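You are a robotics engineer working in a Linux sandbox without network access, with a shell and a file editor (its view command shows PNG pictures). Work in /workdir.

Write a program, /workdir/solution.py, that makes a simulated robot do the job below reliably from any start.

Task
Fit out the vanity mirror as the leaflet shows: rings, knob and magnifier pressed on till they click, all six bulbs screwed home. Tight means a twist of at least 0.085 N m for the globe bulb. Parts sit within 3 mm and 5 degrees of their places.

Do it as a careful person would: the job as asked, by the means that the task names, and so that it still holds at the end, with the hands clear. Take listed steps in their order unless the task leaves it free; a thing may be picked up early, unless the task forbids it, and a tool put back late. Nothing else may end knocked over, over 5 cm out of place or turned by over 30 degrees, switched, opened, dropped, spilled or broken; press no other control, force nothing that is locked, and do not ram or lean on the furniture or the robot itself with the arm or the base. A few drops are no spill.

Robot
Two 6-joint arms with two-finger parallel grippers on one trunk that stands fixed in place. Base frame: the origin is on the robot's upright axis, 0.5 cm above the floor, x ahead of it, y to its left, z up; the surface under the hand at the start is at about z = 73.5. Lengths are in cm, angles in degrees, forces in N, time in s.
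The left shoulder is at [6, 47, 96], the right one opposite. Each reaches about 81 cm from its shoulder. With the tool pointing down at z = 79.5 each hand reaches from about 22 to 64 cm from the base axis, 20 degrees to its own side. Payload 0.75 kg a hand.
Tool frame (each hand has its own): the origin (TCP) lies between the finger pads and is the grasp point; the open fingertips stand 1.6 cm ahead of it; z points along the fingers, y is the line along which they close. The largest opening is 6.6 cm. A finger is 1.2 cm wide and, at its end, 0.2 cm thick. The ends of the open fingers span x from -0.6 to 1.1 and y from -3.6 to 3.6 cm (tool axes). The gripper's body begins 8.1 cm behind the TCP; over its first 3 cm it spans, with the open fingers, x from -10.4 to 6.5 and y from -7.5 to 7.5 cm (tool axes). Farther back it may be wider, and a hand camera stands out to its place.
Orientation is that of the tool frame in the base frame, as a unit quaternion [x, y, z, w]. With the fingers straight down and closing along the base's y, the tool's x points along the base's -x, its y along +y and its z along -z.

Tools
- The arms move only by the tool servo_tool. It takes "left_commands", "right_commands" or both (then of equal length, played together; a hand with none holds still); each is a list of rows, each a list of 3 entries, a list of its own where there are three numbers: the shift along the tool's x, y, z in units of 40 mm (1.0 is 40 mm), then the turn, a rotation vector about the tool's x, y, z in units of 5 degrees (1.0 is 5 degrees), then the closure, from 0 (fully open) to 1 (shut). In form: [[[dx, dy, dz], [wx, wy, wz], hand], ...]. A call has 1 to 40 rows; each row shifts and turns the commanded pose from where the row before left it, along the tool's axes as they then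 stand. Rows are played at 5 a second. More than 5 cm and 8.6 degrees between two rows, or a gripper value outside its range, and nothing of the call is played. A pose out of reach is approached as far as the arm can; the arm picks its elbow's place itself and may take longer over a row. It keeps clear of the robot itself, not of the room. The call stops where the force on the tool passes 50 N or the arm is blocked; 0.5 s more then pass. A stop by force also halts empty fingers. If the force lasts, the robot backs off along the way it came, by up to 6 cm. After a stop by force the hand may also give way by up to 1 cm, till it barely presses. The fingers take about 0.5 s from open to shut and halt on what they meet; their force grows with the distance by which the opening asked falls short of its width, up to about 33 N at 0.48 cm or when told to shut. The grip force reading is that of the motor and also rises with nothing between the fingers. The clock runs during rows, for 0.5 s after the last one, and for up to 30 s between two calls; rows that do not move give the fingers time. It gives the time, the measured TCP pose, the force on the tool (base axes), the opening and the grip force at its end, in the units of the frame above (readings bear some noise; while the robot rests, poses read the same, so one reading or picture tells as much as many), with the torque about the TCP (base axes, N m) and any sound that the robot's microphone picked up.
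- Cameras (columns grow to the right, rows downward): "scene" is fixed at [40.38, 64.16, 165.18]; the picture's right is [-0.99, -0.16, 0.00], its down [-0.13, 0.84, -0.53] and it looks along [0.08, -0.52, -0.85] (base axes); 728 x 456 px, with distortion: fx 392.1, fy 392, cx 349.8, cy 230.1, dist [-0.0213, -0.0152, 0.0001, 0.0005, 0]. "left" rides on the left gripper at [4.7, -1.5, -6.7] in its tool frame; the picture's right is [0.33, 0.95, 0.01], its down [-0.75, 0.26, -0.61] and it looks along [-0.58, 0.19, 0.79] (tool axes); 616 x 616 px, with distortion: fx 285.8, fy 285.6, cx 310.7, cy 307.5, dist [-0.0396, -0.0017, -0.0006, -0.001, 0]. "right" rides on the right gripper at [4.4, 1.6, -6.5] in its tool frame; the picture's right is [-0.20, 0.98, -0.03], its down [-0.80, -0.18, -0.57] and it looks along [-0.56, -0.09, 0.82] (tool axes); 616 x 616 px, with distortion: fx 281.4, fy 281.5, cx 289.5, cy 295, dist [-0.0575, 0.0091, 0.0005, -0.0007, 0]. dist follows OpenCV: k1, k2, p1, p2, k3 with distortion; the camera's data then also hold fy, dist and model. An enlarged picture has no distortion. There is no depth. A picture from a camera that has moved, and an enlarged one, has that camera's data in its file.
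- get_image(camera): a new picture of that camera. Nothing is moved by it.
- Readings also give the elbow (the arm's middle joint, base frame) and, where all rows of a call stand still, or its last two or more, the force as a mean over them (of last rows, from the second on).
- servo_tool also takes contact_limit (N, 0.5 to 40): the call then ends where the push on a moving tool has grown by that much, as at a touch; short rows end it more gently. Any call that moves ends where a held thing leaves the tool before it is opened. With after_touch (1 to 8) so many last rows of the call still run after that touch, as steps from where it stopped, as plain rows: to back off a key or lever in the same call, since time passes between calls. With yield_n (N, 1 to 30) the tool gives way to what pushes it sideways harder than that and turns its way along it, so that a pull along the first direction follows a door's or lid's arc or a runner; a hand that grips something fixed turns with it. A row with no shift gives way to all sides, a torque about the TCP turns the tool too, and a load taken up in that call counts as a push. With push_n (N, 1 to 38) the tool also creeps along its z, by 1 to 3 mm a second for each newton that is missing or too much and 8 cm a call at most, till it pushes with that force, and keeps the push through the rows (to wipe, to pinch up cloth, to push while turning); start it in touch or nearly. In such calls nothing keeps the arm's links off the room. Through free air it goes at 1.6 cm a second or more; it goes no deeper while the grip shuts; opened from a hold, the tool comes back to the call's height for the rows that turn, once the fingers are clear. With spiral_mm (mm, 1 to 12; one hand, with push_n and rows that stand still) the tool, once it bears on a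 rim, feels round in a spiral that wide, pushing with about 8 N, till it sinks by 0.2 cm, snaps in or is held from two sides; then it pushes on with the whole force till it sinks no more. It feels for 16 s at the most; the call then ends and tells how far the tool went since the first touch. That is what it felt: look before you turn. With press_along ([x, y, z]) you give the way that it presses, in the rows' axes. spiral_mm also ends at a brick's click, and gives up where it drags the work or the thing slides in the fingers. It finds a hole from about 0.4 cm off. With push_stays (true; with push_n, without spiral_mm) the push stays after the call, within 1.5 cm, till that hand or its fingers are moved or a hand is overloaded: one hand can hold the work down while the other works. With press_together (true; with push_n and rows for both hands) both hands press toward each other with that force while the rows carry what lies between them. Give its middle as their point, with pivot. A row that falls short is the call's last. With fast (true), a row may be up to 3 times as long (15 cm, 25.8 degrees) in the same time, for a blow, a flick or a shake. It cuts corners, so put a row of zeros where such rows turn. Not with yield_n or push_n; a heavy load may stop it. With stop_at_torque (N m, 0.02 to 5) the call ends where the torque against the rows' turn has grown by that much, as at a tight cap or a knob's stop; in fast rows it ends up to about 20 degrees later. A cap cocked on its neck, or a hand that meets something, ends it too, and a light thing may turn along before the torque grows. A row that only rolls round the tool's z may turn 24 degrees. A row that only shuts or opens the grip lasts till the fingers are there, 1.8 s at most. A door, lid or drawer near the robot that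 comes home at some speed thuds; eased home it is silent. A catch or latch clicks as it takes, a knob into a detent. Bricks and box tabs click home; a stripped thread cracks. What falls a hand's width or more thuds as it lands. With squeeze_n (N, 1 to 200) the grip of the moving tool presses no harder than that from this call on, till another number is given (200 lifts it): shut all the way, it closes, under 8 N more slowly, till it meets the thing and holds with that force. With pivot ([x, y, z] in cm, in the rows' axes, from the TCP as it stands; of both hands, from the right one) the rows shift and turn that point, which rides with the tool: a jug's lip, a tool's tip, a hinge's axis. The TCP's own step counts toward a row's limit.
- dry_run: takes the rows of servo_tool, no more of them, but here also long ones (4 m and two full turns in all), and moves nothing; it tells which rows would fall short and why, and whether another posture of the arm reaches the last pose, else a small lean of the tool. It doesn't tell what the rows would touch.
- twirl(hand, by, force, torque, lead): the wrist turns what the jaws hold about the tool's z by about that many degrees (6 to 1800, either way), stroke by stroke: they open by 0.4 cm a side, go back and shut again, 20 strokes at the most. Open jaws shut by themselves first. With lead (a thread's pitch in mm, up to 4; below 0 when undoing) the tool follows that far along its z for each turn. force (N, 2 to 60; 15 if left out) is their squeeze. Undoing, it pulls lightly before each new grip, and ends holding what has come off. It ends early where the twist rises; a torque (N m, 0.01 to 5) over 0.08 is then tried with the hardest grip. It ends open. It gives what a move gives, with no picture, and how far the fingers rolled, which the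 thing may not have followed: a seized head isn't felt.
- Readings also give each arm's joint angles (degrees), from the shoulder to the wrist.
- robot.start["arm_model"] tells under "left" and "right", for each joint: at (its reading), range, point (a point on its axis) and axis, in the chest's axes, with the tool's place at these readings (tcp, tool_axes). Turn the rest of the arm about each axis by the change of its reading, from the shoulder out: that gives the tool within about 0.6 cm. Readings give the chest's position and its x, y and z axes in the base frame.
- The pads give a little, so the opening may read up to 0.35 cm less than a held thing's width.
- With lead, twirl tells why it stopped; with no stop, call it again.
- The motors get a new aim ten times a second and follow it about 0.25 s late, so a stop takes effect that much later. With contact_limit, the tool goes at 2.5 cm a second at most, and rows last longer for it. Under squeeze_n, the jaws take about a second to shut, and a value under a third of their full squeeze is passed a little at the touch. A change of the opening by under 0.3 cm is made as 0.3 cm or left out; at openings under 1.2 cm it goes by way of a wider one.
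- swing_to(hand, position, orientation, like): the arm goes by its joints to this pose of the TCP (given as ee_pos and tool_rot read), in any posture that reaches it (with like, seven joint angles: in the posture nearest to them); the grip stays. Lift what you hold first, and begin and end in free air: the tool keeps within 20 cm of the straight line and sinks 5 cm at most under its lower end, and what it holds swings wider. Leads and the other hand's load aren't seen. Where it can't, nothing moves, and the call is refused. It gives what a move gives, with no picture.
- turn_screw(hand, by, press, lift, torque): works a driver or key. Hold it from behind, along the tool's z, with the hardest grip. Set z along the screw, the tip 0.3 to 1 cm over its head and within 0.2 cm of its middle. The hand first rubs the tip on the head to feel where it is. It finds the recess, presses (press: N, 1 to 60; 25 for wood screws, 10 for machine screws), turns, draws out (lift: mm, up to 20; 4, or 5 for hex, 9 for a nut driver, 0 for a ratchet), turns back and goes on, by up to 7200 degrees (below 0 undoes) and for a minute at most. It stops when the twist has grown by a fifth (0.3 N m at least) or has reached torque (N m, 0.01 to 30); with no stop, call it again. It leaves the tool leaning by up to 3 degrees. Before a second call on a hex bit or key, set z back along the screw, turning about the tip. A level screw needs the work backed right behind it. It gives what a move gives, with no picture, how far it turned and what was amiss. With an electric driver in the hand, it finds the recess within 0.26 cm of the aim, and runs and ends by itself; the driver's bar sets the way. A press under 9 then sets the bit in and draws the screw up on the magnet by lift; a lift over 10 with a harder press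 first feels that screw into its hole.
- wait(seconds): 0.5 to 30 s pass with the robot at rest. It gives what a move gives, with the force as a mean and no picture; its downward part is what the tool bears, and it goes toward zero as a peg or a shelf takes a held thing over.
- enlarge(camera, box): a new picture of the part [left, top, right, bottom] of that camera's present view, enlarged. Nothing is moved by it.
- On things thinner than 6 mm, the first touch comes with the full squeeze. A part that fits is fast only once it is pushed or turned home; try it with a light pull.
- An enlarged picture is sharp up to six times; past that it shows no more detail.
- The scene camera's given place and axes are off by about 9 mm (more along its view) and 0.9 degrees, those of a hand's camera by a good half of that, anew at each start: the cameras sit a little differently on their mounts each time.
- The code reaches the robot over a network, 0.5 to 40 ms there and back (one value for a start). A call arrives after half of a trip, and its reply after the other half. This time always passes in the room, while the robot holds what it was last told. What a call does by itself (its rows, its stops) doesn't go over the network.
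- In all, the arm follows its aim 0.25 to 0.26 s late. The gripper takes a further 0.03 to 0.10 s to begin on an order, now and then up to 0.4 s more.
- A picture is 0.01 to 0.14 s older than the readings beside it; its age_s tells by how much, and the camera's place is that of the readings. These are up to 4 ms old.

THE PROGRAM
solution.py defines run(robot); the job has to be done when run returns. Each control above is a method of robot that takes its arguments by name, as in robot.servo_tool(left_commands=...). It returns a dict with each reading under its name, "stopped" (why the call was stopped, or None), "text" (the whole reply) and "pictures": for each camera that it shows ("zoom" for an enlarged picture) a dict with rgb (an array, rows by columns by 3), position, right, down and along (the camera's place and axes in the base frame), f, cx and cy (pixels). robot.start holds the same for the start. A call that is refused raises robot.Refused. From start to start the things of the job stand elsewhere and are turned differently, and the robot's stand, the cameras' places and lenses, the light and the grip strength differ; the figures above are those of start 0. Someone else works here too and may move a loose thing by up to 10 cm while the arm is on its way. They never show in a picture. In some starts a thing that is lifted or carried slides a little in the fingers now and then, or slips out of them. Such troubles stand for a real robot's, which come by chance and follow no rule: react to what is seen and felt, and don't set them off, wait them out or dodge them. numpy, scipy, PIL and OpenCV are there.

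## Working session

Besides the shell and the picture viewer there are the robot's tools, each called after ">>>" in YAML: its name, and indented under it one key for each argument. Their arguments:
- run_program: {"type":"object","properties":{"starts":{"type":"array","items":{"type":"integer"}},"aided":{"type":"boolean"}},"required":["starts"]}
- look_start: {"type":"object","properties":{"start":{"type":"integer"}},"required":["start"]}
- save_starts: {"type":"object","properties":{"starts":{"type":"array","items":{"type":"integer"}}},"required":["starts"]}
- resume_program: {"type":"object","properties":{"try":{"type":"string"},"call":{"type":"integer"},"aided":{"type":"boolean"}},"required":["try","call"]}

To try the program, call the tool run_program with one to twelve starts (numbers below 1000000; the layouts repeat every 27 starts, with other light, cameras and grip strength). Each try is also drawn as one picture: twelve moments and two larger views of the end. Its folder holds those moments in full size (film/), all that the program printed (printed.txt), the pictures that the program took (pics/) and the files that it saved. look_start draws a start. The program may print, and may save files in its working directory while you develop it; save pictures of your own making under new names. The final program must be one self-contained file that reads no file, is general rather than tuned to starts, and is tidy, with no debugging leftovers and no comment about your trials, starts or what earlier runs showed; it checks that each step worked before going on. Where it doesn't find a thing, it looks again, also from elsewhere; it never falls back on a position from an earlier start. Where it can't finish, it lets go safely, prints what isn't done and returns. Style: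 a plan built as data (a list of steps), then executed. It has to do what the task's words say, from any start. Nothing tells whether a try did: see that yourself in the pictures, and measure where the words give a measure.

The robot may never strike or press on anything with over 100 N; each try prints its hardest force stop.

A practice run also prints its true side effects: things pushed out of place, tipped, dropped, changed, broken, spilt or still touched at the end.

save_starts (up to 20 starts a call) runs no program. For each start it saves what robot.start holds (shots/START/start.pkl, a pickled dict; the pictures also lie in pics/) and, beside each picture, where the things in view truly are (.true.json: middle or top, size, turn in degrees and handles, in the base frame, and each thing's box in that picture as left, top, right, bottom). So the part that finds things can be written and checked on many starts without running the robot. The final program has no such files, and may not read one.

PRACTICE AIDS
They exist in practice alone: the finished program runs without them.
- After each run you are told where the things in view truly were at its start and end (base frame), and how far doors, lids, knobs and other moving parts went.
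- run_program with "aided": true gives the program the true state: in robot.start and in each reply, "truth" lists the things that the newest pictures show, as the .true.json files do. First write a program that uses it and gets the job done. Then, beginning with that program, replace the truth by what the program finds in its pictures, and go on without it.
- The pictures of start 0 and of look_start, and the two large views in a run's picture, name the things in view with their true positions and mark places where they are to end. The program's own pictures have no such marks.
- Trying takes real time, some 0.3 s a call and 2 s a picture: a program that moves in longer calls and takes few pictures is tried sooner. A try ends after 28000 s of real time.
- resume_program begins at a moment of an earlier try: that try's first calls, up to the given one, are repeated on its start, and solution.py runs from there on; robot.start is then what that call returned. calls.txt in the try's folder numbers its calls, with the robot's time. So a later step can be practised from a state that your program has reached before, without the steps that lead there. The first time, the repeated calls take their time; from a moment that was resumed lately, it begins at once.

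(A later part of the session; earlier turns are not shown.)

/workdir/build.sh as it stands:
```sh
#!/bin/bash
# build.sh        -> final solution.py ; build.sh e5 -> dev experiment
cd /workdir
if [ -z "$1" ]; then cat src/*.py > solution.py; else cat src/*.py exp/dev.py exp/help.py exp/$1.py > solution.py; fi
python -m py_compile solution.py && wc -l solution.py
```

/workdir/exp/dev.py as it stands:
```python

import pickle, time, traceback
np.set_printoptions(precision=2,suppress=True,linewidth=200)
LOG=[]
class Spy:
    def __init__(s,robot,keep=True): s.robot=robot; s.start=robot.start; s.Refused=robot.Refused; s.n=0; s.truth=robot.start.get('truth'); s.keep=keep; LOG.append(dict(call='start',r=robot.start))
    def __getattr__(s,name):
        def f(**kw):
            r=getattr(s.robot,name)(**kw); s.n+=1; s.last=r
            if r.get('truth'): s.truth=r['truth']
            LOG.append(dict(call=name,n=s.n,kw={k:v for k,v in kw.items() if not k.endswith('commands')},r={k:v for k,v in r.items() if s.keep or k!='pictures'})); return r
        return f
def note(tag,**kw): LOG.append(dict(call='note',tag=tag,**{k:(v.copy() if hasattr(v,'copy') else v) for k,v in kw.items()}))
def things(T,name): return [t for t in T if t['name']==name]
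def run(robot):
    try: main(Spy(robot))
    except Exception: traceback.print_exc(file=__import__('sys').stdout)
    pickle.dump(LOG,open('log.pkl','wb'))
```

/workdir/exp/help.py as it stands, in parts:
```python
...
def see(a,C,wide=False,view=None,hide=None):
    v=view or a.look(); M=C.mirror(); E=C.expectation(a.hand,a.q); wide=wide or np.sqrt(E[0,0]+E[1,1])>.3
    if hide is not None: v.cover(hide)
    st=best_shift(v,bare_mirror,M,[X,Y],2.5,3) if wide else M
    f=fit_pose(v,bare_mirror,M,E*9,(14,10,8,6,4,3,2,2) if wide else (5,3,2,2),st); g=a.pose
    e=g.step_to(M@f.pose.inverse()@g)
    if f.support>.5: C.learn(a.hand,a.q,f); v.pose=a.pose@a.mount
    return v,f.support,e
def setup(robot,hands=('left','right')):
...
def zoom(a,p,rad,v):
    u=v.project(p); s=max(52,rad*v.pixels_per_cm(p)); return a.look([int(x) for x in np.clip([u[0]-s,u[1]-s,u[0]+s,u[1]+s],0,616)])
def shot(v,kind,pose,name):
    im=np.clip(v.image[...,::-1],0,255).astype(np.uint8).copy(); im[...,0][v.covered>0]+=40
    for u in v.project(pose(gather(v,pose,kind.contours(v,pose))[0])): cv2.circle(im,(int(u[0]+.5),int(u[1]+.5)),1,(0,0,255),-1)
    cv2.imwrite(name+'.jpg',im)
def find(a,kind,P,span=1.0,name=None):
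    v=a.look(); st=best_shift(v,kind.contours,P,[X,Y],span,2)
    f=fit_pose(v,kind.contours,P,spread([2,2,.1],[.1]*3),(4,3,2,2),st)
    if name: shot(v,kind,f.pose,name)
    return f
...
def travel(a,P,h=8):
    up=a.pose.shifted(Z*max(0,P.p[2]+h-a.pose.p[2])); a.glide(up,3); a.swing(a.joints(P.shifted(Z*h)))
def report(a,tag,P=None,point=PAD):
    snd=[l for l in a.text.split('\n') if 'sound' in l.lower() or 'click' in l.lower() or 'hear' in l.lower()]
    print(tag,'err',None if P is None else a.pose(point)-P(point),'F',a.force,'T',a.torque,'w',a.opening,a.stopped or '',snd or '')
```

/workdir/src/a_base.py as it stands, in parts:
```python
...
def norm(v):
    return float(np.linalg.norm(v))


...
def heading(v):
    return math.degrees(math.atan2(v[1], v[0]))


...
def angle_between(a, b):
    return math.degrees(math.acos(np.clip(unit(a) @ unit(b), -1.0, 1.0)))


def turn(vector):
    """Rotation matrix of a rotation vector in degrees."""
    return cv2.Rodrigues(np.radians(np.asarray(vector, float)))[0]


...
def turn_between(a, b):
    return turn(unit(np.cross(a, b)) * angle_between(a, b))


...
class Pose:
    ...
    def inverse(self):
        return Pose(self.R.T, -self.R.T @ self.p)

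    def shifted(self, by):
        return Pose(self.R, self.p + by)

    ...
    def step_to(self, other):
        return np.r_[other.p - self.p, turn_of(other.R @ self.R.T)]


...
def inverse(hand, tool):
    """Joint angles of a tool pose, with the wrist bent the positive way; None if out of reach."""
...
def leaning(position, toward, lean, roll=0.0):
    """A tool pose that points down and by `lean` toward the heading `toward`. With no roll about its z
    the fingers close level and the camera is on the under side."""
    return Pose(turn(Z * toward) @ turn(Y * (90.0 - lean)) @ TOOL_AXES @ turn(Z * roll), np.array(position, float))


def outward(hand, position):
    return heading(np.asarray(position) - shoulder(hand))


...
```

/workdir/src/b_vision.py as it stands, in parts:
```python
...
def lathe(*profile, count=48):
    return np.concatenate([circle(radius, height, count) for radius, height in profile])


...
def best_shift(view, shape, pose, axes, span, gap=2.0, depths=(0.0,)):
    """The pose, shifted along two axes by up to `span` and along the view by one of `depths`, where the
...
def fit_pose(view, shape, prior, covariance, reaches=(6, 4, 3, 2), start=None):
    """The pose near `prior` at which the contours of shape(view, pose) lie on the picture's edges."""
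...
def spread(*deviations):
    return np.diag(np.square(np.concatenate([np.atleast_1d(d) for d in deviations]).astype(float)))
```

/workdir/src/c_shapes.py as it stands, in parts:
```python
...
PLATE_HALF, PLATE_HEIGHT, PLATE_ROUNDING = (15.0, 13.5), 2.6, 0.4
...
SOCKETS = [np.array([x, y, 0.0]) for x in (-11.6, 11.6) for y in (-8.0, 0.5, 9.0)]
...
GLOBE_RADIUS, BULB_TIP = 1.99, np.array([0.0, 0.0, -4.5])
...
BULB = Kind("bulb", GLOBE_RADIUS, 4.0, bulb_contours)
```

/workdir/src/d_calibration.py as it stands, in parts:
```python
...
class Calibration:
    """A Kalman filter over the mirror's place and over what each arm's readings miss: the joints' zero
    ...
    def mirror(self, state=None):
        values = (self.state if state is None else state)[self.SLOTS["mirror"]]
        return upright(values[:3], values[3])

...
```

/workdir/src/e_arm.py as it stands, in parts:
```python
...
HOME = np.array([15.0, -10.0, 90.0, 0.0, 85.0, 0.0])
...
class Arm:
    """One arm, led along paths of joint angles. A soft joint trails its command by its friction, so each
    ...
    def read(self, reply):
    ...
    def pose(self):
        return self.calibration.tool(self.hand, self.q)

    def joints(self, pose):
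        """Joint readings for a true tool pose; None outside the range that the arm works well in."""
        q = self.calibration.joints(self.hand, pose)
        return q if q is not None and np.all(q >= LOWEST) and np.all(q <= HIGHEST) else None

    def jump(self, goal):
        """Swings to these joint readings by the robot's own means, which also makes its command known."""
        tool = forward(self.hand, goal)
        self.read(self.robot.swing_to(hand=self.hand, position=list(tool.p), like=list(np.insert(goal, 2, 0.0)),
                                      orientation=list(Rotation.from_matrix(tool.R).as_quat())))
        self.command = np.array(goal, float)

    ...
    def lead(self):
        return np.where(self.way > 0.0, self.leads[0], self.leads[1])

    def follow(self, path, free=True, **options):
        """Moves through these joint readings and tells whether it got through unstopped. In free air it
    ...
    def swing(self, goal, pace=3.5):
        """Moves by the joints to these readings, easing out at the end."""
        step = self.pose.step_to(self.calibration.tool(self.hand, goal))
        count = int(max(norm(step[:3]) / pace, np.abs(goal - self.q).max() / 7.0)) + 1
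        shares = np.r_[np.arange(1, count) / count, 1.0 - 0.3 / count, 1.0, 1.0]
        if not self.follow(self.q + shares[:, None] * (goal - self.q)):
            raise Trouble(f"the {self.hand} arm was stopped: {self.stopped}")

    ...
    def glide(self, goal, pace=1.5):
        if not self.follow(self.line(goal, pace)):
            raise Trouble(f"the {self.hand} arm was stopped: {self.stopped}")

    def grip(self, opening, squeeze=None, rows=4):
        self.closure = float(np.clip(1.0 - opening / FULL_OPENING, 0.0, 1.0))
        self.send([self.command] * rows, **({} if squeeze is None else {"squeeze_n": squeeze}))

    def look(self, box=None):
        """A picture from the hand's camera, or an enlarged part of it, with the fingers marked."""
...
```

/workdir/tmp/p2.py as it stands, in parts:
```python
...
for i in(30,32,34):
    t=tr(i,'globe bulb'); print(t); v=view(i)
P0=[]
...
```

View /workdir/tmp/m0.png

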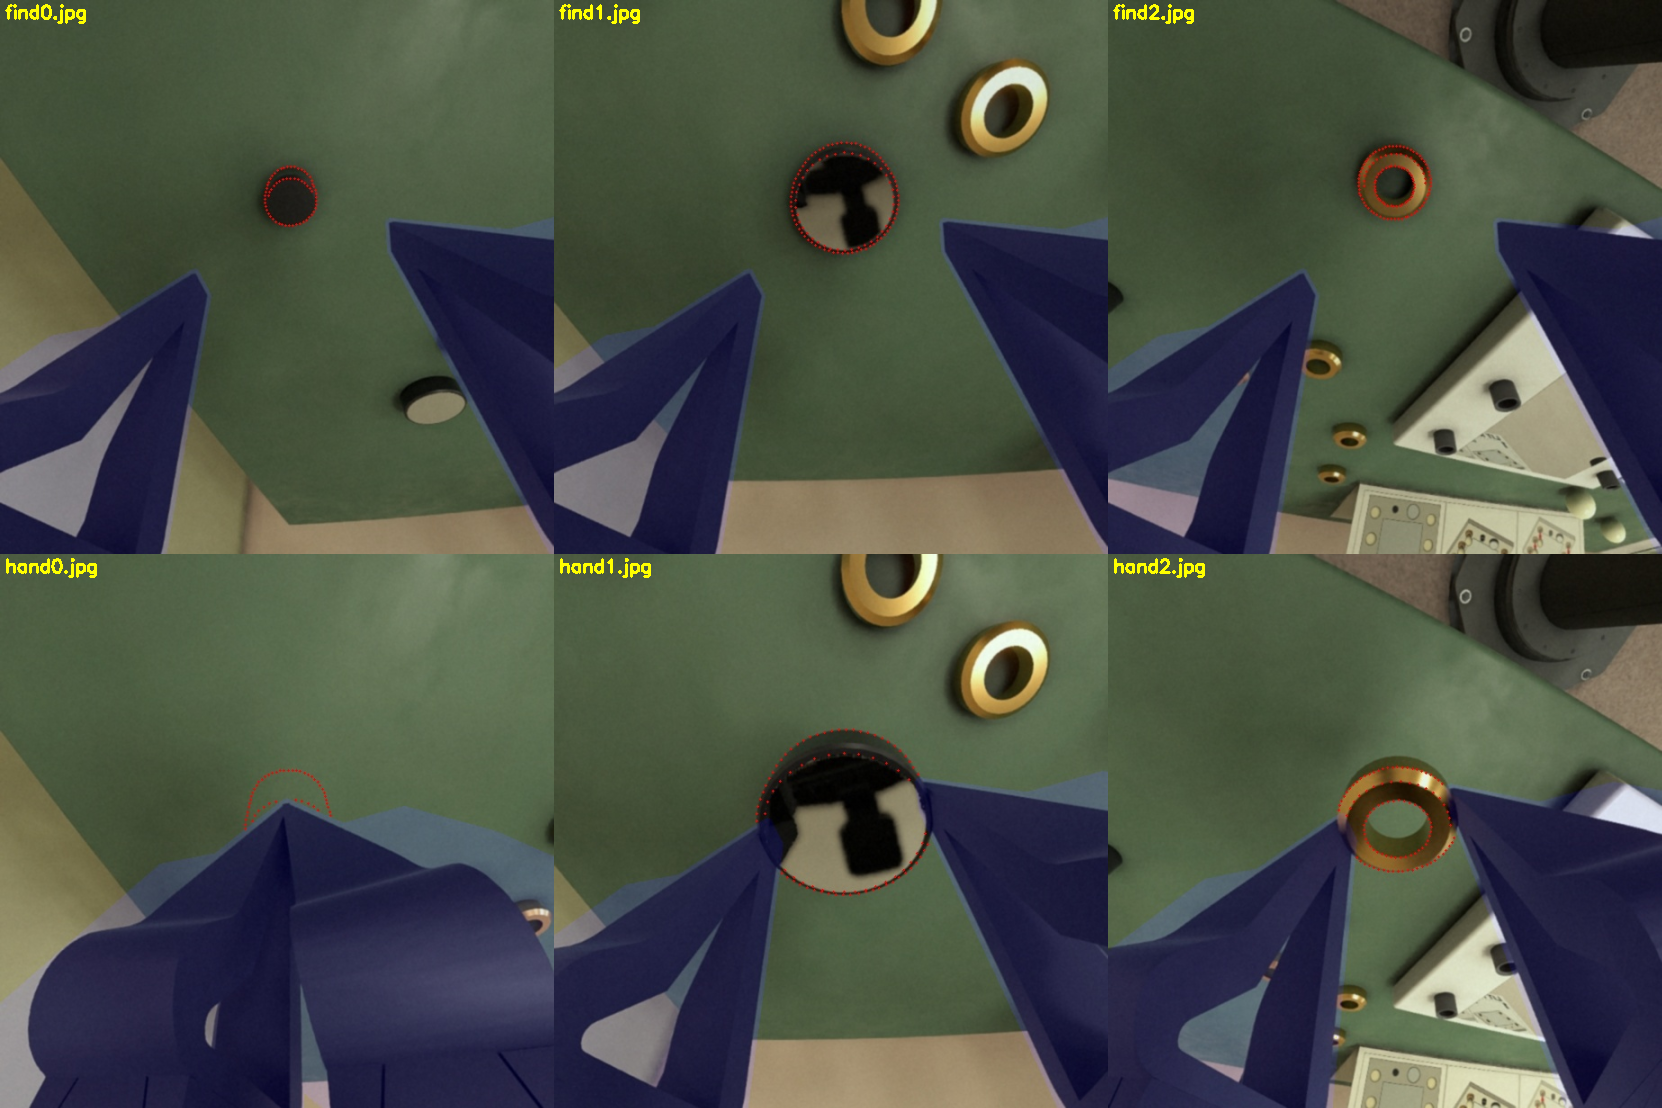

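```bash
cd /workdir
cat >> exp/dev.py <<'E'
_send=Arm.send
def send(s,commands,**o):
    q0=s.q.copy(); r=_send(s,commands,**o); note('send',hand=s.hand,c=s.command,q0=q0,q=s.q,f=s.force,t=s.torque,way=s.way,w=s.opening,stopped=s.stopped); return r
Arm.send=send
E
python - <<'E'
s=open('/workdir/exp/help.py').read()
s=s.replace("if 'sound' in l.lower() or 'click' in l.lower() or 'hear' in l.lower()]","if not l.startswith(('t:','left','right','chest'))]")
s+='''
GLOBE=np.array([.35,0,.3])
def bulbpose(t):
    R=turn(Z*(t['yaw']-90))@turn(Y*t['tilt']); return Pose(R,np.array(t['centre'])+1.25*R[:,2])
def near(robot,p): 
    T=things(robot.truth,'globe bulb'); t=min(T,key=lambda t:norm(bulbpose(t).p-p)); return t
def brief(t): return t['centre'],t['yaw'],t['tilt']
'''
open('/workdir/exp/help.py','w').write(s)
E
cat > exp/e8.py <<'E'
def main(robot):
    T=robot.start['truth']; C,A=setup(robot,('left',)); a=A['left']; tz=C.mirror().p[2]-PLATE_HEIGHT
    t=[t for t in things(T,'globe bulb') if t['tilt']<10][0]; P=bulbpose(t); R=leaning(P.p,outward('left',P.p),0).R
    hold=lambda R,p: Pose(R,p-R@GLOBE)
    for k in range(2):
        travel(a,hold(R,P.p),7); a.glide(hold(R,P.p).shifted(Z*4)); v=a.look(); P=bulbpose(near(robot,P.p))
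    f=find(a,BULB,P,.6,'find0'); print(f.support,f.pose.p-P.p); P=f.pose; G=hold(R,P.p)
    a.glide(G,1); report(a,'at',G); a.grip(0,10,7); report(a,'shut',G); held=a.pose.inverse()@P; held.p[1]=0
    a.glide(G.shifted(Z*7),1)
    v=a.look(); H=a.pose@held; f=fit_pose(v,BULB.contours,H,spread([.15]*3,[.5]*3),(8,5,3,2,2)); print('in hand',f.support,H.step_to(f.pose),brief(near(robot,H.p))); shot(v,BULB,f.pose,'hand0'); held=a.pose.inverse()@f.pose
    seat=SOCKETS[0]; S=C.mirror()(seat); R=leaning(S,outward('left',S),0).R; R=turn_between(R@held.R[:,2],Z)@R; tip=held(BULB_TIP)
    def at(h): return Pose(R,C.mirror()(seat)+Z*h-R@tip)
    travel(a,at(1.6),5); a.glide(at(3.6)); v,s,e=see(a,C,hide=(a.pose@held)(lathe((2,-2),(2,2)))); print('mirror',s,e)
    a.glide(at(1.9),1); report(a,'over',at(0),tip)
    for h in np.arange(1.5,-.5,-.25):
        a.send([a.joints(at(h))+a.lead()]*3); report(a,f'h{h:.2f}',at(0),tip)
        if a.force[2]>7 or a.stopped: break
    a.look(); print(brief(near(robot,S)))
    a.grip(6.6); a.look(); print('open',brief(near(robot,S))); robot.wait(seconds=2); a.look(); print('open',brief(near(robot,S)))
    for k in range(8):
        r=robot.twirl(hand='left',by=180,force=8,lead=2.8,torque=0.085); a.read(r); report(a,'twirl',at(0),tip); a.look(); print(brief(near(robot,S)),a.q)
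        if r['stopped']: break
    print(r['text'][-600:]); print([k for k in r])
E
./build.sh e8
```

```text
828 solution.py
```

>>> run_program:
  starts: [25]
  aided: true

```text
start 25: the program ran to its end; ended at 272 s after 52 calls; force stops 0; side effects: none; picture: runs/013_start25/film.png
truly, at the start (base frame, cm): vanity mirror middle [40.4, -5.3, 75.5], turned -96.0 degrees; trim ring middle [28.5, -30.4, 74.1], turned -8.0 degrees; trim ring middle [44.3, -31.1, 74.1], turned -152.0 degrees; trim ring middle [67.8, -24.5, 74.1], turned 77.0 degrees; trim ring middle [52.9, -34.0, 74.1], turned 2.0 degrees; trim ring middle [48.5, -38.6, 74.1], turned 32.0 degrees; trim ring middle [56.1, -25.2, 74.1], turned -147.0 degrees; globe bulb middle [30.5, 21.8, 75.1], turned -148.0 degrees; globe bulb middle [46.2, 28.3, 77.2], turned -1.0 degrees; globe bulb middle [73.0, 31.3, 75.1], turned -53.0 degrees; globe bulb middle [62.6, 13.6, 75.0], turned -45.0 degrees; globe bulb middle [42.7, 39.7, 75.1], turned 76.0 degrees; globe bulb middle [51.2, 14.4, 75.1], turned -117.0 degrees; dimmer knob middle [34.2, -48.3, 74.3], turned -93.0 degrees; magnifying mirror middle [55.7, -41.7, 74.2], turned 21.0 degrees; bulb rack middle [46.6, 24.8, 74.5], turned -83.0 degrees
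truly, at the end (base frame, cm): vanity mirror middle [40.5, -5.2, 75.5], turned -96.0 degrees; trim ring middle [28.5, -30.4, 74.1], turned -8.0 degrees; trim ring middle [44.3, -31.1, 74.1], turned -152.0 degrees; trim ring middle [67.8, -24.5, 74.1], turned 77.0 degrees; trim ring middle [52.9, -34.0, 74.1], turned 2.0 degrees; trim ring middle [48.5, -38.6, 74.1], turned 32.0 degrees; trim ring middle [56.1, -25.2, 74.1], turned -147.0 degrees; globe bulb middle [30.5, 21.8, 75.1], turned -148.0 degrees; globe bulb middle [33.7, 7.1, 79.3], turned -20.0 degrees; globe bulb middle [73.0, 31.3, 75.1], turned -53.0 degrees; globe bulb middle [62.6, 13.6, 75.0], turned -45.0 degrees; globe bulb middle [42.7, 39.7, 75.1], turned 76.0 degrees; globe bulb middle [51.2, 14.4, 75.1], turned -117.0 degrees; dimmer knob middle [34.2, -48.3, 74.3], turned -93.0 degrees; magnifying mirror middle [55.7, -41.7, 74.2], turned 21.0 degrees; bulb rack middle [46.6, 24.9, 74.5], turned -83.0 degrees
0.  ] w 3.55  
h0.25 err [0.08 0.02 0.53] F [-1.94  1.5   7.31] T [ 0.19  0.12 -0.04] w 3.47  
([33.6, 7.1, 80.2], -27.0, 0)
open ([33.6, 7.1, 80.2], -27.0, 0)
open ([33.6, 7.1, 80.2], -27.0, 0)
twirl err [ 0.16 -0.46  1.41] F [-1.32  3.01  1.05] T [ 0.01 -0.1  -0.02] w 6.59  ['fingers rolled: 180.0', 'strokes: 3']
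([33.6, 7.1, 80.0], 159.0, 0) [56.19 37.45 80.69 -1.36 62.03  0.24]
twirl err [ 0.04 -0.09 -1.13] F [ 0.69 -1.77  1.65] T [0.03 0.06 0.04] w 6.58  ['fingers rolled: 180.0', 'strokes: 4']
([33.6, 7.1, 79.9], -19.0, 0) [ 56.6   40.01  81.45  -2.17  59.74 -42.41]
twirl err [ 0.17  0.23 -1.06] F [ 0.69 -0.68  0.82] T [0.05 0.08 0.07] w 6.58  ['fingers rolled: 180.0', 'strokes: 4']
([33.7, 7.1, 79.8], 161.0, 0) [55.74 40.04 81.19 -1.53 60.44 15.87]
twirl err [ 0.07  0.27 -1.2 ] F [ 0.53 -0.46 -0.02] T [-0.05  0.02  0.03] w 6.59  ['fingers rolled: 180.0', 'strokes: 3']
([33.7, 7.1, 79.6], -20.0, 0) [55.68 40.06 81.51 -1.19 60.14 15.02]
twirl err [ 0.16  0.43 -1.54] F [-0.57  0.67 -1.36] T [-0.13 -0.06  0.04] w 4.82  ['fingers rolled: 180.0', 'strokes: 3']
([33.7, 7.1, 79.5], 159.0, 0) [  55.83   40.16   82.08   -1.39   60.   -113.17]
twirl err [ 0.05  0.69 -1.46] F [-0.3   0.88 -0.06] T [0.1  0.06 0.02] w 6.58 the twist at the wrist rose to the torque asked for ['fingers rolled: 179.0', 'strokes: 3', 'stopped: the twist at the wrist rose to the torque asked for']
([33.7, 7.1, 79.3], -20.0, 0) [ 55.73  40.18  81.89  -1.37  60.47 -53.7 ]
: [55.7, 40.2, 0.0, 81.9, -1.4, 60.4, -53.7]
left_elbow: [19.5, 27.3, 115.1]
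right_ee_pos: [40.56, -37.64, 111.46]
right_tool_rot: [-0.13, 0.985, 0.014, 0.115]
right_wrist_force: [4.8, 1.5, 2.1]
right_mean force: [4.43, 1.96, 1.82]
right_torque: [0.01, -0.06, -0.01]
right_grip_width: 6.59
right_grip_force: 0.0
right_joint angles: [15.2, -8.3, 0.0, 90.0, -0.1, 85.1, 0.1]
right_elbow: [7.49, -46.61, 126.5]
chest position: [0.01, 0.0, 96.01]
chest axes: [[1.0, 0.0, 0.0], [0.0, 1.0, 0.0], [0.0, 0.0, 1.0]]
fingers rolled: 179.0
strokes: 3
stopped: the twist at the wrist rose to the torque asked for
['stopped', 'text', 't', 'left_ee_pos', 'left_tool_rot', 'left_wrist_force', 'left_mean force', 'left_torque', 'left_grip_width', 'left_grip_force', 'left_joint angles', 'left_elbow', 'right_ee_pos', 'right_tool_rot', 'right_wrist_force', 'right_mean force', 'right_torque', 'right_grip_width', 'right_grip_force', 'right_joint angles', 'right_elbow', 'chest position', 'chest axes', 'fingers rolled', 'strokes', 'truth', 'pictures']
```

```bash
cd /workdir && cut -c1-330 runs/013_start25/printed.txt | head -40
```

```text
mount 0.9852941176470589
(0.9912319158263918, array([ 0.09,  0.14, -0.05, -0.26,  1.06,  0.61]))
(0.9519359145527371, array([ 0.02,  0.  , -0.01, -0.1 , -0.16,  0.04]))
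(1.0, array([ 0.08,  0.07, -0.01,  0.07,  0.15, -0.01]))
(0.9146194120016109, array([ 0.02, -0.  ,  0.01,  0.  ,  0.09,  0.1 ]))
1.0 [-0.    0.04  0.02]
at err [0.11 0.12 0.11] F [ 1.1 -1.2  2.8] T [0.05 0.15 0.08] w 6.59  
shut err [-0.03  0.2  -0.19] F [ 1.11 -0.72  2.11] T [0.07 0.15 0.03] w 3.63  
in hand 0.9383116883116882 [-0.01  0.   -0.   -0.01  0.    0.  ] ([46.3, 28.4, 84.2], 0.0, 2)
mirror 0.9223880597014925 [-0.02 -0.01 -0.02 -0.02 -0.11 -0.02]
over err [0.2  0.16 1.82] F [ 1.1 -2.   1. ] T [0.15 0.08 0.07] w 3.63  
h1.50 err [0.01 0.33 1.3 ] F [-2.75  3.5   1.62] T [ 0.01 -0.02  0.02] w 3.63  
h1.25 err [-0.11  0.35  0.99] F [-2.98  3.17  2.24] T [0.11 0.08 0.04] w 3.63  
h1.00 err [-0.06  0.29  0.98] F [-2.58  3.09  3.48] T [0.12 0.13 0.04] w 3.62  
h0.75 err [-0.04  0.18  0.9 ] F [-3.3   3.36  6.06] T [ 0.11  0.11 -0.05] w 3.62  
h0.50 err [0.   0.14 0.74] F [-2.69  2.65  6.68] T [0.1  0.18 0.  ] w 3.55  
h0.25 err [0.08 0.02 0.53] F [-1.94  1.5   7.31] T [ 0.19  0.12 -0.04] w 3.47  
([33.6, 7.1, 80.2], -27.0, 0)
open ([33.6, 7.1, 80.2], -27.0, 0)
open ([33.6, 7.1, 80.2], -27.0, 0)
twirl err [ 0.16 -0.46  1.41] F [-1.32  3.01  1.05] T [ 0.01 -0.1  -0.02] w 6.59  ['fingers rolled: 180.0', 'strokes: 3']
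([33.6, 7.1, 80.0], 159.0, 0) [56.19 37.45 80.69 -1.36 62.03  0.24]
twirl err [ 0.04 -0.09 -1.13] F [ 0.69 -1.77  1.65] T [0.03 0.06 0.04] w 6.58  ['fingers rolled: 180.0', 'strokes: 4']
([33.6, 7.1, 79.9], -19.0, 0) [ 56.6   40.01  81.45  -2.17  59.74 -42.41]
twirl err [ 0.17  0.23 -1.06] F [ 0.69 -0.68  0.82] T [0.05 0.08 0.07] w 6.58  ['fingers rolled: 180.0', 'strokes: 4']
([33.7, 7.1, 79.8], 161.0, 0) [55.74 40.04 81.19 -1.53 60.44 15.87]
twirl err [ 0.07  0.27 -1.2 ] F [ 0.53 -0.46 -0.02] T [-0.05  0.02  0.03] w 6.59  ['fingers rolled: 180.0', 'strokes: 3']
([33.7, 7.1, 79.6], -20.0, 0) [55.68 40.06 81.51 -1.19 60.14 15.02]
twirl err [ 0.16  0.43 -1.54] F [-0.57  0.67 -1.36] T [-0.13 -0.06  0.04] w 4.82  ['fingers rolled: 180.0', 'strokes: 3']
([33.7, 7.1, 79.5], 159.0, 0) [  55.83   40.16   82.08   -1.39   60.   -113.17]
twirl err [ 0.05  0.69 -1.46] F [-0.3   0.88 -0.06] T [0.1  0.06 0.02] w 6.58 the twist at the wrist rose to the torque asked for ['fingers rolled: 179.0', 'strokes: 3', 'stopped: the twist at the wrist rose to the torque asked for']
([33.7, 7.1, 79.3], -20.0, 0) [ 55.73  40.18  81.89  -1.37  60.47 -53.7 ]
: [55.7, 40.2, 0.0, 81.9, -1.4, 60.4, -53.7]
left_elbow: [19.5, 27.3, 115.1]
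right_ee_pos: [40.56, -37.64, 111.46]
right_tool_rot: [-0.13, 0.985, 0.014, 0.115]
right_wrist_force: [4.8, 1.5, 2.1]
right_mean force: [4.43, 1.96, 1.82]
right_torque: [0.01, -0.06, -0.01]
right_grip_width: 6.59
```

```bash
cd /workdir
cat > exp/e9.py <<'E'
def main(robot):
    C=Calibration(); C.state[:22]=[-0.33,0.11,-0.11,1.27,0.28,0.31,0.02,0,0,0,-0.04,0.01,-0.01,-0.16,0.17,-0.01,0.12,0.15,-0.08,0,-0.13,0.01]
    d=pickle.load(open('/workdir/shots/25/start.pkl','rb')); st=robot.start; robot.start=d; a=Arm(robot,'left',C); a.read(st); a.command=a.q.copy(); a.way[:]=-1
    S=np.array([33.68,7.1,80.58]); R=leaning(S,outward('left',S),0,100).R
    a.glide(a.pose.shifted(Z*6),2); a.jump(a.q)
    def at(ang,h=0): Q=turn(Z*-ang)@R; return Pose(Q,S+Z*h-Q@[0.2,0,.3])
    R=leaning(S,outward('left',S),0,-40).R
    a.swing(a.joints(at(0,5))); a.glide(at(0)); report(a,'at',at(0))
    for sq in (0,6,10,15,20,200):
        if sq: a.grip(0,sq,7)
        T=[];Ld=[]
        for k in range(1,9):
            c=a.command.copy(); c[5]+=-4*1 if False else 4*np.sign(a.joints(at(10))[5]-a.joints(at(0))[5]); a.send([c]*2); T.append(a.torque[2]); Ld.append(c[5]-a.q[5])
            if 'heard' in a.text: print('HEARD',a.text[-60:])
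        a.look(); print(sq,'w',a.opening,robot.last is None,np.array(T),np.array(Ld),brief(near(robot,S)),a.force, LOG[-3]['r'].get('left_grip_force') if 'r' in LOG[-3] else '')
        a.grip(5.0); c=a.command.copy(); c[5]-=32*np.sign(a.joints(at(10))[5]-a.joints(at(0))[5]); a.send([c]*2); a.look(); print('  open',brief(near(robot,S)))
E
./build.sh e9; tail -2 runs/013_start25/calls.txt | cut -c1-200
```

```text
821 solution.py
51 271.5 s twirl
52 271.5 s get_image
```

>>> resume_program:
  try: "runs/013_start25"
  call: 52
  aided: true

```text
start 25: the program ran to its end; ended at 364 s after 81 calls; force stops 0; side effects: none; picture: runs/014_start25/film.png
truly, at the start (base frame, cm): vanity mirror middle [40.4, -5.3, 75.5], turned -96.0 degrees; trim ring middle [28.5, -30.4, 74.1], turned -8.0 degrees; trim ring middle [44.3, -31.1, 74.1], turned -152.0 degrees; trim ring middle [67.8, -24.5, 74.1], turned 77.0 degrees; trim ring middle [52.9, -34.0, 74.1], turned 2.0 degrees; trim ring middle [48.5, -38.6, 74.1], turned 32.0 degrees; trim ring middle [56.1, -25.2, 74.1], turned -147.0 degrees; globe bulb middle [30.5, 21.8, 75.1], turned -148.0 degrees; globe bulb middle [46.2, 28.3, 77.2], turned -1.0 degrees; globe bulb middle [73.0, 31.3, 75.1], turned -53.0 degrees; globe bulb middle [62.6, 13.6, 75.0], turned -45.0 degrees; globe bulb middle [42.7, 39.7, 75.1], turned 76.0 degrees; globe bulb middle [51.2, 14.4, 75.1], turned -117.0 degrees; dimmer knob middle [34.2, -48.3, 74.3], turned -93.0 degrees; magnifying mirror middle [55.7, -41.7, 74.2], turned 21.0 degrees; bulb rack middle [46.6, 24.8, 74.5], turned -83.0 degrees
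truly, at the end (base frame, cm): vanity mirror middle [40.5, -5.2, 75.5], turned -96.0 degrees; trim ring middle [28.5, -30.4, 74.1], turned -8.0 degrees; trim ring middle [44.3, -31.1, 74.1], turned -152.0 degrees; trim ring middle [67.8, -24.5, 74.1], turned 77.0 degrees; trim ring middle [52.9, -34.0, 74.1], turned 2.0 degrees; trim ring middle [48.5, -38.6, 74.1], turned 32.0 degrees; trim ring middle [56.1, -25.2, 74.1], turned -147.0 degrees; globe bulb middle [30.5, 21.8, 75.1], turned -148.0 degrees; globe bulb middle [33.8, 7.2, 79.3], turned -30.0 degrees; globe bulb middle [73.0, 31.3, 75.1], turned -53.0 degrees; globe bulb middle [62.6, 13.6, 75.0], turned -45.0 degrees; globe bulb middle [42.7, 39.7, 75.1], turned 76.0 degrees; globe bulb middle [51.2, 14.4, 75.1], turned -117.0 degrees; dimmer knob middle [34.2, -48.3, 74.3], turned -93.0 degrees; magnifying mirror middle [55.7, -41.7, 74.2], turned 21.0 degrees; bulb rack middle [46.6, 24.9, 74.5], turned -83.0 degrees
at err [ 0.1  -0.09  0.08] F [ 0.9 -1.9  3. ] T [0.11 0.12 0.05] w 6.58  
0 w 6.58 False [-0.01  0.01 -0.02  0.05 -0.04 -0.03 -0.02  0.04] [-0.04 -0.12  0.16 -0.27 -0.25 -0.24 -0.24 -0.47] ([33.7, 7.1, 79.3], -20.0, 0) [ 0.6 -1.6  1.9] 0.1
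  open ([33.7, 7.1, 79.3], -20.0, 0)
6 w 3.63 False [0.11 0.12 0.13 0.15 0.22 0.21 0.21 0.17] [-0.23 -0.63 -0.46 -0.83 -1.05 -1.13 -0.64 -0.72] ([33.7, 7.1, 79.3], -30.0, 0) [-2.1  2.3  0.1] 5.9
  open ([33.7, 7.1, 79.3], -30.0, 0)
10 w 3.57 False [0.07 0.13 0.03 0.2  0.33 0.37 0.32 0.28] [-0.55 -0.85 -0.16 -1.05 -1.82 -1.93 -1.34 -1.42] ([33.7, 7.1, 79.3], -30.0, 0) [ 0.4 -0.2  1.7] 11.2
  open ([33.7, 7.1, 79.3], -30.0, 0)
15 w 3.54 False [0.22 0.24 0.13 0.18 0.53 0.45 0.44 0.44] [-1.17 -1.33 -0.75 -0.77 -2.33 -2.06 -1.94 -1.94] ([33.7, 7.1, 79.3], -30.0, 0) [-0.5  1.3  0.8] 16.4
  open ([33.7, 7.1, 79.3], -30.0, 0)
20 w 3.5 False [0.33 0.25 0.19 0.32 0.58 0.62 0.59 0.6 ] [-1.66 -1.21 -1.06 -1.21 -2.04 -2.54 -2.14 -2.12] ([33.7, 7.2, 79.3], -30.0, 0) [-2.6  3.6 -0.2] 20.8
  open ([33.7, 7.2, 79.3], -30.0, 0)
200 w 3.47 False [0.63 0.49 0.4  0.48 0.7  0.86 0.87 0.87] [-2.42 -2.15 -1.27 -1.91 -2.98 -3.42 -3.44 -3.35] ([33.8, 7.2, 79.3], -31.0, 0) [-3.3  3.8  0.5] 32.3
  open ([33.8, 7.2, 79.3], -30.0, 0)
```

```bash
cd /workdir
cat > exp/e10.py <<'E'
def main(robot):
    T=robot.start['truth']; C,A=setup(robot,('left',)); a=A['left']; tz=C.mirror().p[2]-PLATE_HEIGHT
    hold=lambda R,p: Pose(R,p-R@GLOBE)
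    for n,(xy,seat,aside,L2) in enumerate((([42.7,39.7,75],SOCKETS[2],0,30),([30.5,21.8,75],SOCKETS[0],45,0))):
        P=bulbpose(near(robot,np.array(xy))) if n else bulbpose(min(things(T,'globe bulb'),key=lambda t:norm(np.subtract(t['centre'],xy))))
        for k in range(2):
            R=leaning(P.p,heading(-P.R[:,2]),38,180).R
            if a.joints(hold(R,P.p)) is None: R=turn(Z*-15)@R
            print('q',a.joints(hold(R,P.p)))
            travel(a,hold(R,P.p),8); a.glide(hold(R,P.p).shifted(Z*4)); v=a.look(); P=bulbpose(near(robot,P.p))
        v=zoom(a,P.p,5,v); st=best_shift(v,BULB.contours,P,[X,Y],.4,4)
        f=fit_pose(v,BULB.contours,P,spread([.3]*3,[6]*3),(10,8,6,4,3),st); shot(v,BULB,f.pose,f'find{n}'); print(f.support,f.pose.p-P.p,angle_between(f.pose.R[:,2],Z),angle_between(P.R[:,2],Z),angle_between(f.pose.R[:,2],P.R[:,2])); P=f.pose; G=hold(R,P.p)
        a.glide(G,1); report(a,'at',G,GLOBE); a.grip(0,12,7); report(a,'shut',G,GLOBE); held=a.pose.inverse()@P; held.p[1]=0
        a.glide(G.shifted(Z*9),1.5)
        S=C.mirror()(seat); L=angle_between(-held.R[:,2],Z); R=leaning(S,outward('left',S)+aside,L).R; R=turn_between(R@held.R[:,2],Z)@R; tip=held(BULB_TIP)
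        def at(h): return Pose(R,C.mirror()(seat)+Z*h-R@tip)
        print('L',L,a.joints(at(1)))
        for k in range(2):
            if k: a.glide(a.pose.shifted(Z*6),3); a.swing(a.joints(at(9))); a.glide(at(3.6))
            v0=a.look(); t=near(robot,a.pose(GLOBE)); H=a.pose@held; v=zoom(a,H([0,0,-1]),4,v0); f=fit_pose(v,BULB.contours,H,spread([.15]*3,[4]*3),(14,10,8,5,4,3))
            print('in hand',f.support,H.step_to(f.pose),'tip err',f.pose(BULB_TIP)-bulbpose(t)(BULB_TIP),'ang',angle_between(f.pose.R[:,2],bulbpose(t).R[:,2]),brief(t),np.sqrt(np.diag(f.covariance))); shot(v,BULB,f.pose,f'hand{n}{k}'); held=a.pose.inverse()@f.pose
            R=turn_between(R@held.R[:,2],Z)@R; tip=held(BULB_TIP)
        v,s,e=see(a,C,view=v0,hide=(a.pose@held)(lathe((2,-2),(2,2),(.8,-4.5)))); print('mirror',s,e)
        a.glide(at(1.9),1); report(a,'over',at(0),tip); a.look(); print(brief(near(robot,S)))
        for h in np.arange(1.4,0,-.3):
            a.send([a.joints(at(h))+a.lead()]*3); report(a,f'h{h:.2f}',at(0),tip)
            if a.force[2]>7 or a.stopped: break
        a.look(); print(brief(near(robot,S)))
        a.grip(5.2); a.look(); print('open',brief(near(robot,S)))
        span=50 if L2 else 150
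        def pose(az,h): S=C.mirror()(seat); return hold(leaning(S,outward('left',S)+(az if L2 else 0),L2,0 if L2 else -az).R,S+Z*h)
        h=5.45; a.glide(a.pose.shifted(Z*4),2); a.swing(a.joints(pose(span,h+4))); a.glide(pose(span,h))
        for k in range(14):
            e0=a.pose(GLOBE)-pose(span,h)(GLOBE); a.grip(0,12,6); e1=a.pose(GLOBE)-pose(span,h)(GLOBE); h1=max(4.57,h-.282*2*span/360); N=int(2*span/6)
            path=[a.joints(pose(span-2*span*s,h+(h1-h)*s)) for s in np.linspace(0,1,N+1)[1:]]
            if k==1:
                for j in range(0,N,4): a.follow(path[j:j+4],free=False); print('     mid',a.pose(GLOBE)-pose(0,h)(GLOBE),a.force,a.torque)
            else: a.follow(path,free=False)
            h=h1; tq=a.torque.copy(); f=a.force.copy(); e2=a.pose(GLOBE)-pose(-span,h)(GLOBE); a.grip(5.2,None,3); a.look(); print(k,e0,e1,e2,f,tq,a.torque[2],brief(near(robot,S)))
            if tq[2]>.25 and h<4.7: break
            a.follow([a.joints(pose(-span+2*span*s,h)) for s in np.r_[np.linspace(0,1,N+1)[1:],1]])
        a.glide(a.pose.shifted(Z*7),2); a.grip(6.6); a.look()
    a.swing(HOME); a.look()
E
./build.sh e10
```

```text
848 solution.py
```

>>> run_program:
  starts: [25]
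  aided: true

```text
start 25: the program ran to its end; ended at 47 s after 32 calls; force stops 0; side effects: van bulb4 is still touched; picture: runs/015_start25/film.png
truly, at the start (base frame, cm): vanity mirror middle [40.4, -5.3, 75.5], turned -96.0 degrees; trim ring middle [28.5, -30.4, 74.1], turned -8.0 degrees; trim ring middle [44.3, -31.1, 74.1], turned -152.0 degrees; trim ring middle [67.8, -24.5, 74.1], turned 77.0 degrees; trim ring middle [52.9, -34.0, 74.1], turned 2.0 degrees; trim ring middle [48.5, -38.6, 74.1], turned 32.0 degrees; trim ring middle [56.1, -25.2, 74.1], turned -147.0 degrees; globe bulb middle [30.5, 21.8, 75.1], turned -148.0 degrees; globe bulb middle [46.2, 28.3, 77.2], turned -1.0 degrees; globe bulb middle [73.0, 31.3, 75.1], turned -53.0 degrees; globe bulb middle [62.6, 13.6, 75.0], turned -45.0 degrees; globe bulb middle [42.7, 39.7, 75.1], turned 76.0 degrees; globe bulb middle [51.2, 14.4, 75.1], turned -117.0 degrees; dimmer knob middle [34.2, -48.3, 74.3], turned -93.0 degrees; magnifying mirror middle [55.7, -41.7, 74.2], turned 21.0 degrees; bulb rack middle [46.6, 24.8, 74.5], turned -83.0 degrees
truly, at the end (base frame, cm): vanity mirror middle [40.4, -5.3, 75.5], turned -96.0 degrees; trim ring middle [28.5, -30.4, 74.1], turned -8.0 degrees; trim ring middle [44.3, -31.1, 74.1], turned -152.0 degrees; trim ring middle [67.8, -24.5, 74.1], turned 77.0 degrees; trim ring middle [52.9, -34.0, 74.1], turned 2.0 degrees; trim ring middle [48.5, -38.6, 74.1], turned 32.0 degrees; trim ring middle [56.1, -25.2, 74.1], turned -147.0 degrees; globe bulb middle [30.5, 21.8, 75.1], turned -148.0 degrees; globe bulb middle [46.2, 28.3, 77.2], turned -1.0 degrees; globe bulb middle [73.0, 31.3, 75.1],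 turned -53.0 degrees; globe bulb middle [62.6, 13.6, 75.0], turned -45.0 degrees; globe bulb middle [50.3, 5.3, 81.0], turned 47.0 degrees; globe bulb middle [51.2, 14.4, 75.1], turned -117.0 degrees; dimmer knob middle [34.2, -48.3, 74.3], turned -93.0 degrees; magnifying mirror middle [55.7, -41.7, 74.2], turned 21.0 degrees; bulb rack middle [46.6, 24.8, 74.5], turned -83.0 degrees
mount 0.9852941176470589
(0.9912319158263918, array([ 0.09,  0.14, -0.05, -0.26,  1.06,  0.62]))
(0.9474855362705831, array([ 0.02,  0.01, -0.01, -0.09, -0.15,  0.04]))
(1.0, array([ 0.1 ,  0.07, -0.02,  0.04,  0.13, -0.02]))
(0.9184826472962065, array([ 0.02, -0.01,  0.02,  0.01,  0.05,  0.07]))
q [12.48 52.6  75.07 -2.22 89.93 -1.83]
q [12.48 52.6  75.07 -2.22 89.93 -1.83]
0.9182320441988945 [0.12 0.07 0.03] 79.87034448578422 80.0 0.42286977890831173
at err [-0.02  0.03  0.03] F [-6.   1.3  3. ] T [-0.01  0.12  0.05] w 6.59  
shut err [ 0.16  0.1  -0.07] F [-5.23  1.2   2.88] T [ 0.04 -0.07  0.01] w 3.71  
L 42.223368570222284 None
in hand 0.9350473612990523 [ 0.02  0.01 -0.02  0.11 -0.39  0.44] tip err [0.15 0.07 0.05] ang 0.24268379900949102 ([42.6, 39.9, 84.1], 76.0, 80) [0.   0.   0.01 3.03 0.82 0.53]
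in hand 0.9586114819759672 [ 0.02 -0.01 -0.    0.36  0.4   0.54] tip err [0.06 0.03 0.01] ang 0.4789587536754509 ([50.4, 5.3, 82.8], 47.0, 1) [0.01 0.01 0.   0.18 0.22 3.25]
mirror 0.9018726591760299 [-0.04 -0.02  0.    0.01 -0.04  0.02]
over err [-0.19 -0.07  1.77] F [2.1 0.4 2.2] T [ 0.08  0.1  -0.02] w 3.71  
([50.3, 5.3, 81.0], 47.0, 1)
Traceback (most recent call last):
  File "solution.py", line 752, in run
    try: main(Spy(robot))
         ~~~~^^^^^^^^^^^^
  File "solution.py", line 831, in main
    a.send([a.joints(at(h))+a.lead()]*3); report(a,f'h{h:.2f}',at(0),tip)
            ~~~~~~~~~~~~~~~^~~~~~~~~
TypeError: unsupported operand type(s) for +: 'NoneType' and 'float'
```

```bash
cd /workdir && cut -c1-250 runs/015_start25/printed.txt | sed -n 6,60p
```

```text
q [12.48 52.6  75.07 -2.22 89.93 -1.83]
q [12.48 52.6  75.07 -2.22 89.93 -1.83]
0.9182320441988945 [0.12 0.07 0.03] 79.87034448578422 80.0 0.42286977890831173
at err [-0.02  0.03  0.03] F [-6.   1.3  3. ] T [-0.01  0.12  0.05] w 6.59  
shut err [ 0.16  0.1  -0.07] F [-5.23  1.2   2.88] T [ 0.04 -0.07  0.01] w 3.71  
L 42.223368570222284 None
in hand 0.9350473612990523 [ 0.02  0.01 -0.02  0.11 -0.39  0.44] tip err [0.15 0.07 0.05] ang 0.24268379900949102 ([42.6, 39.9, 84.1], 76.0, 80) [0.   0.   0.01 3.03 0.82 0.53]
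in hand 0.9586114819759672 [ 0.02 -0.01 -0.    0.36  0.4   0.54] tip err [0.06 0.03 0.01] ang 0.4789587536754509 ([50.4, 5.3, 82.8], 47.0, 1) [0.01 0.01 0.   0.18 0.22 3.25]
mirror 0.9018726591760299 [-0.04 -0.02  0.    0.01 -0.04  0.02]
over err [-0.19 -0.07  1.77] F [2.1 0.4 2.2] T [ 0.08  0.1  -0.02] w 3.71  
([50.3, 5.3, 81.0], 47.0, 1)
Traceback (most recent call last):
  File "solution.py", line 752, in run
    try: main(Spy(robot))
         ~~~~^^^^^^^^^^^^
  File "solution.py", line 831, in main
    a.send([a.joints(at(h))+a.lead()]*3); report(a,f'h{h:.2f}',at(0),tip)
            ~~~~~~~~~~~~~~~^~~~~~~~~
TypeError: unsupported operand type(s) for +: 'NoneType' and 'float'
```

```bash
cd /workdir && sed -i 's/SOCKETS\[2\],0,30/SOCKETS[2],35,25/; s/SOCKETS\[0\],45,0/SOCKETS[0],-50,0/' exp/e10.py && ./build.sh e10
```

```text
848 solution.py
```

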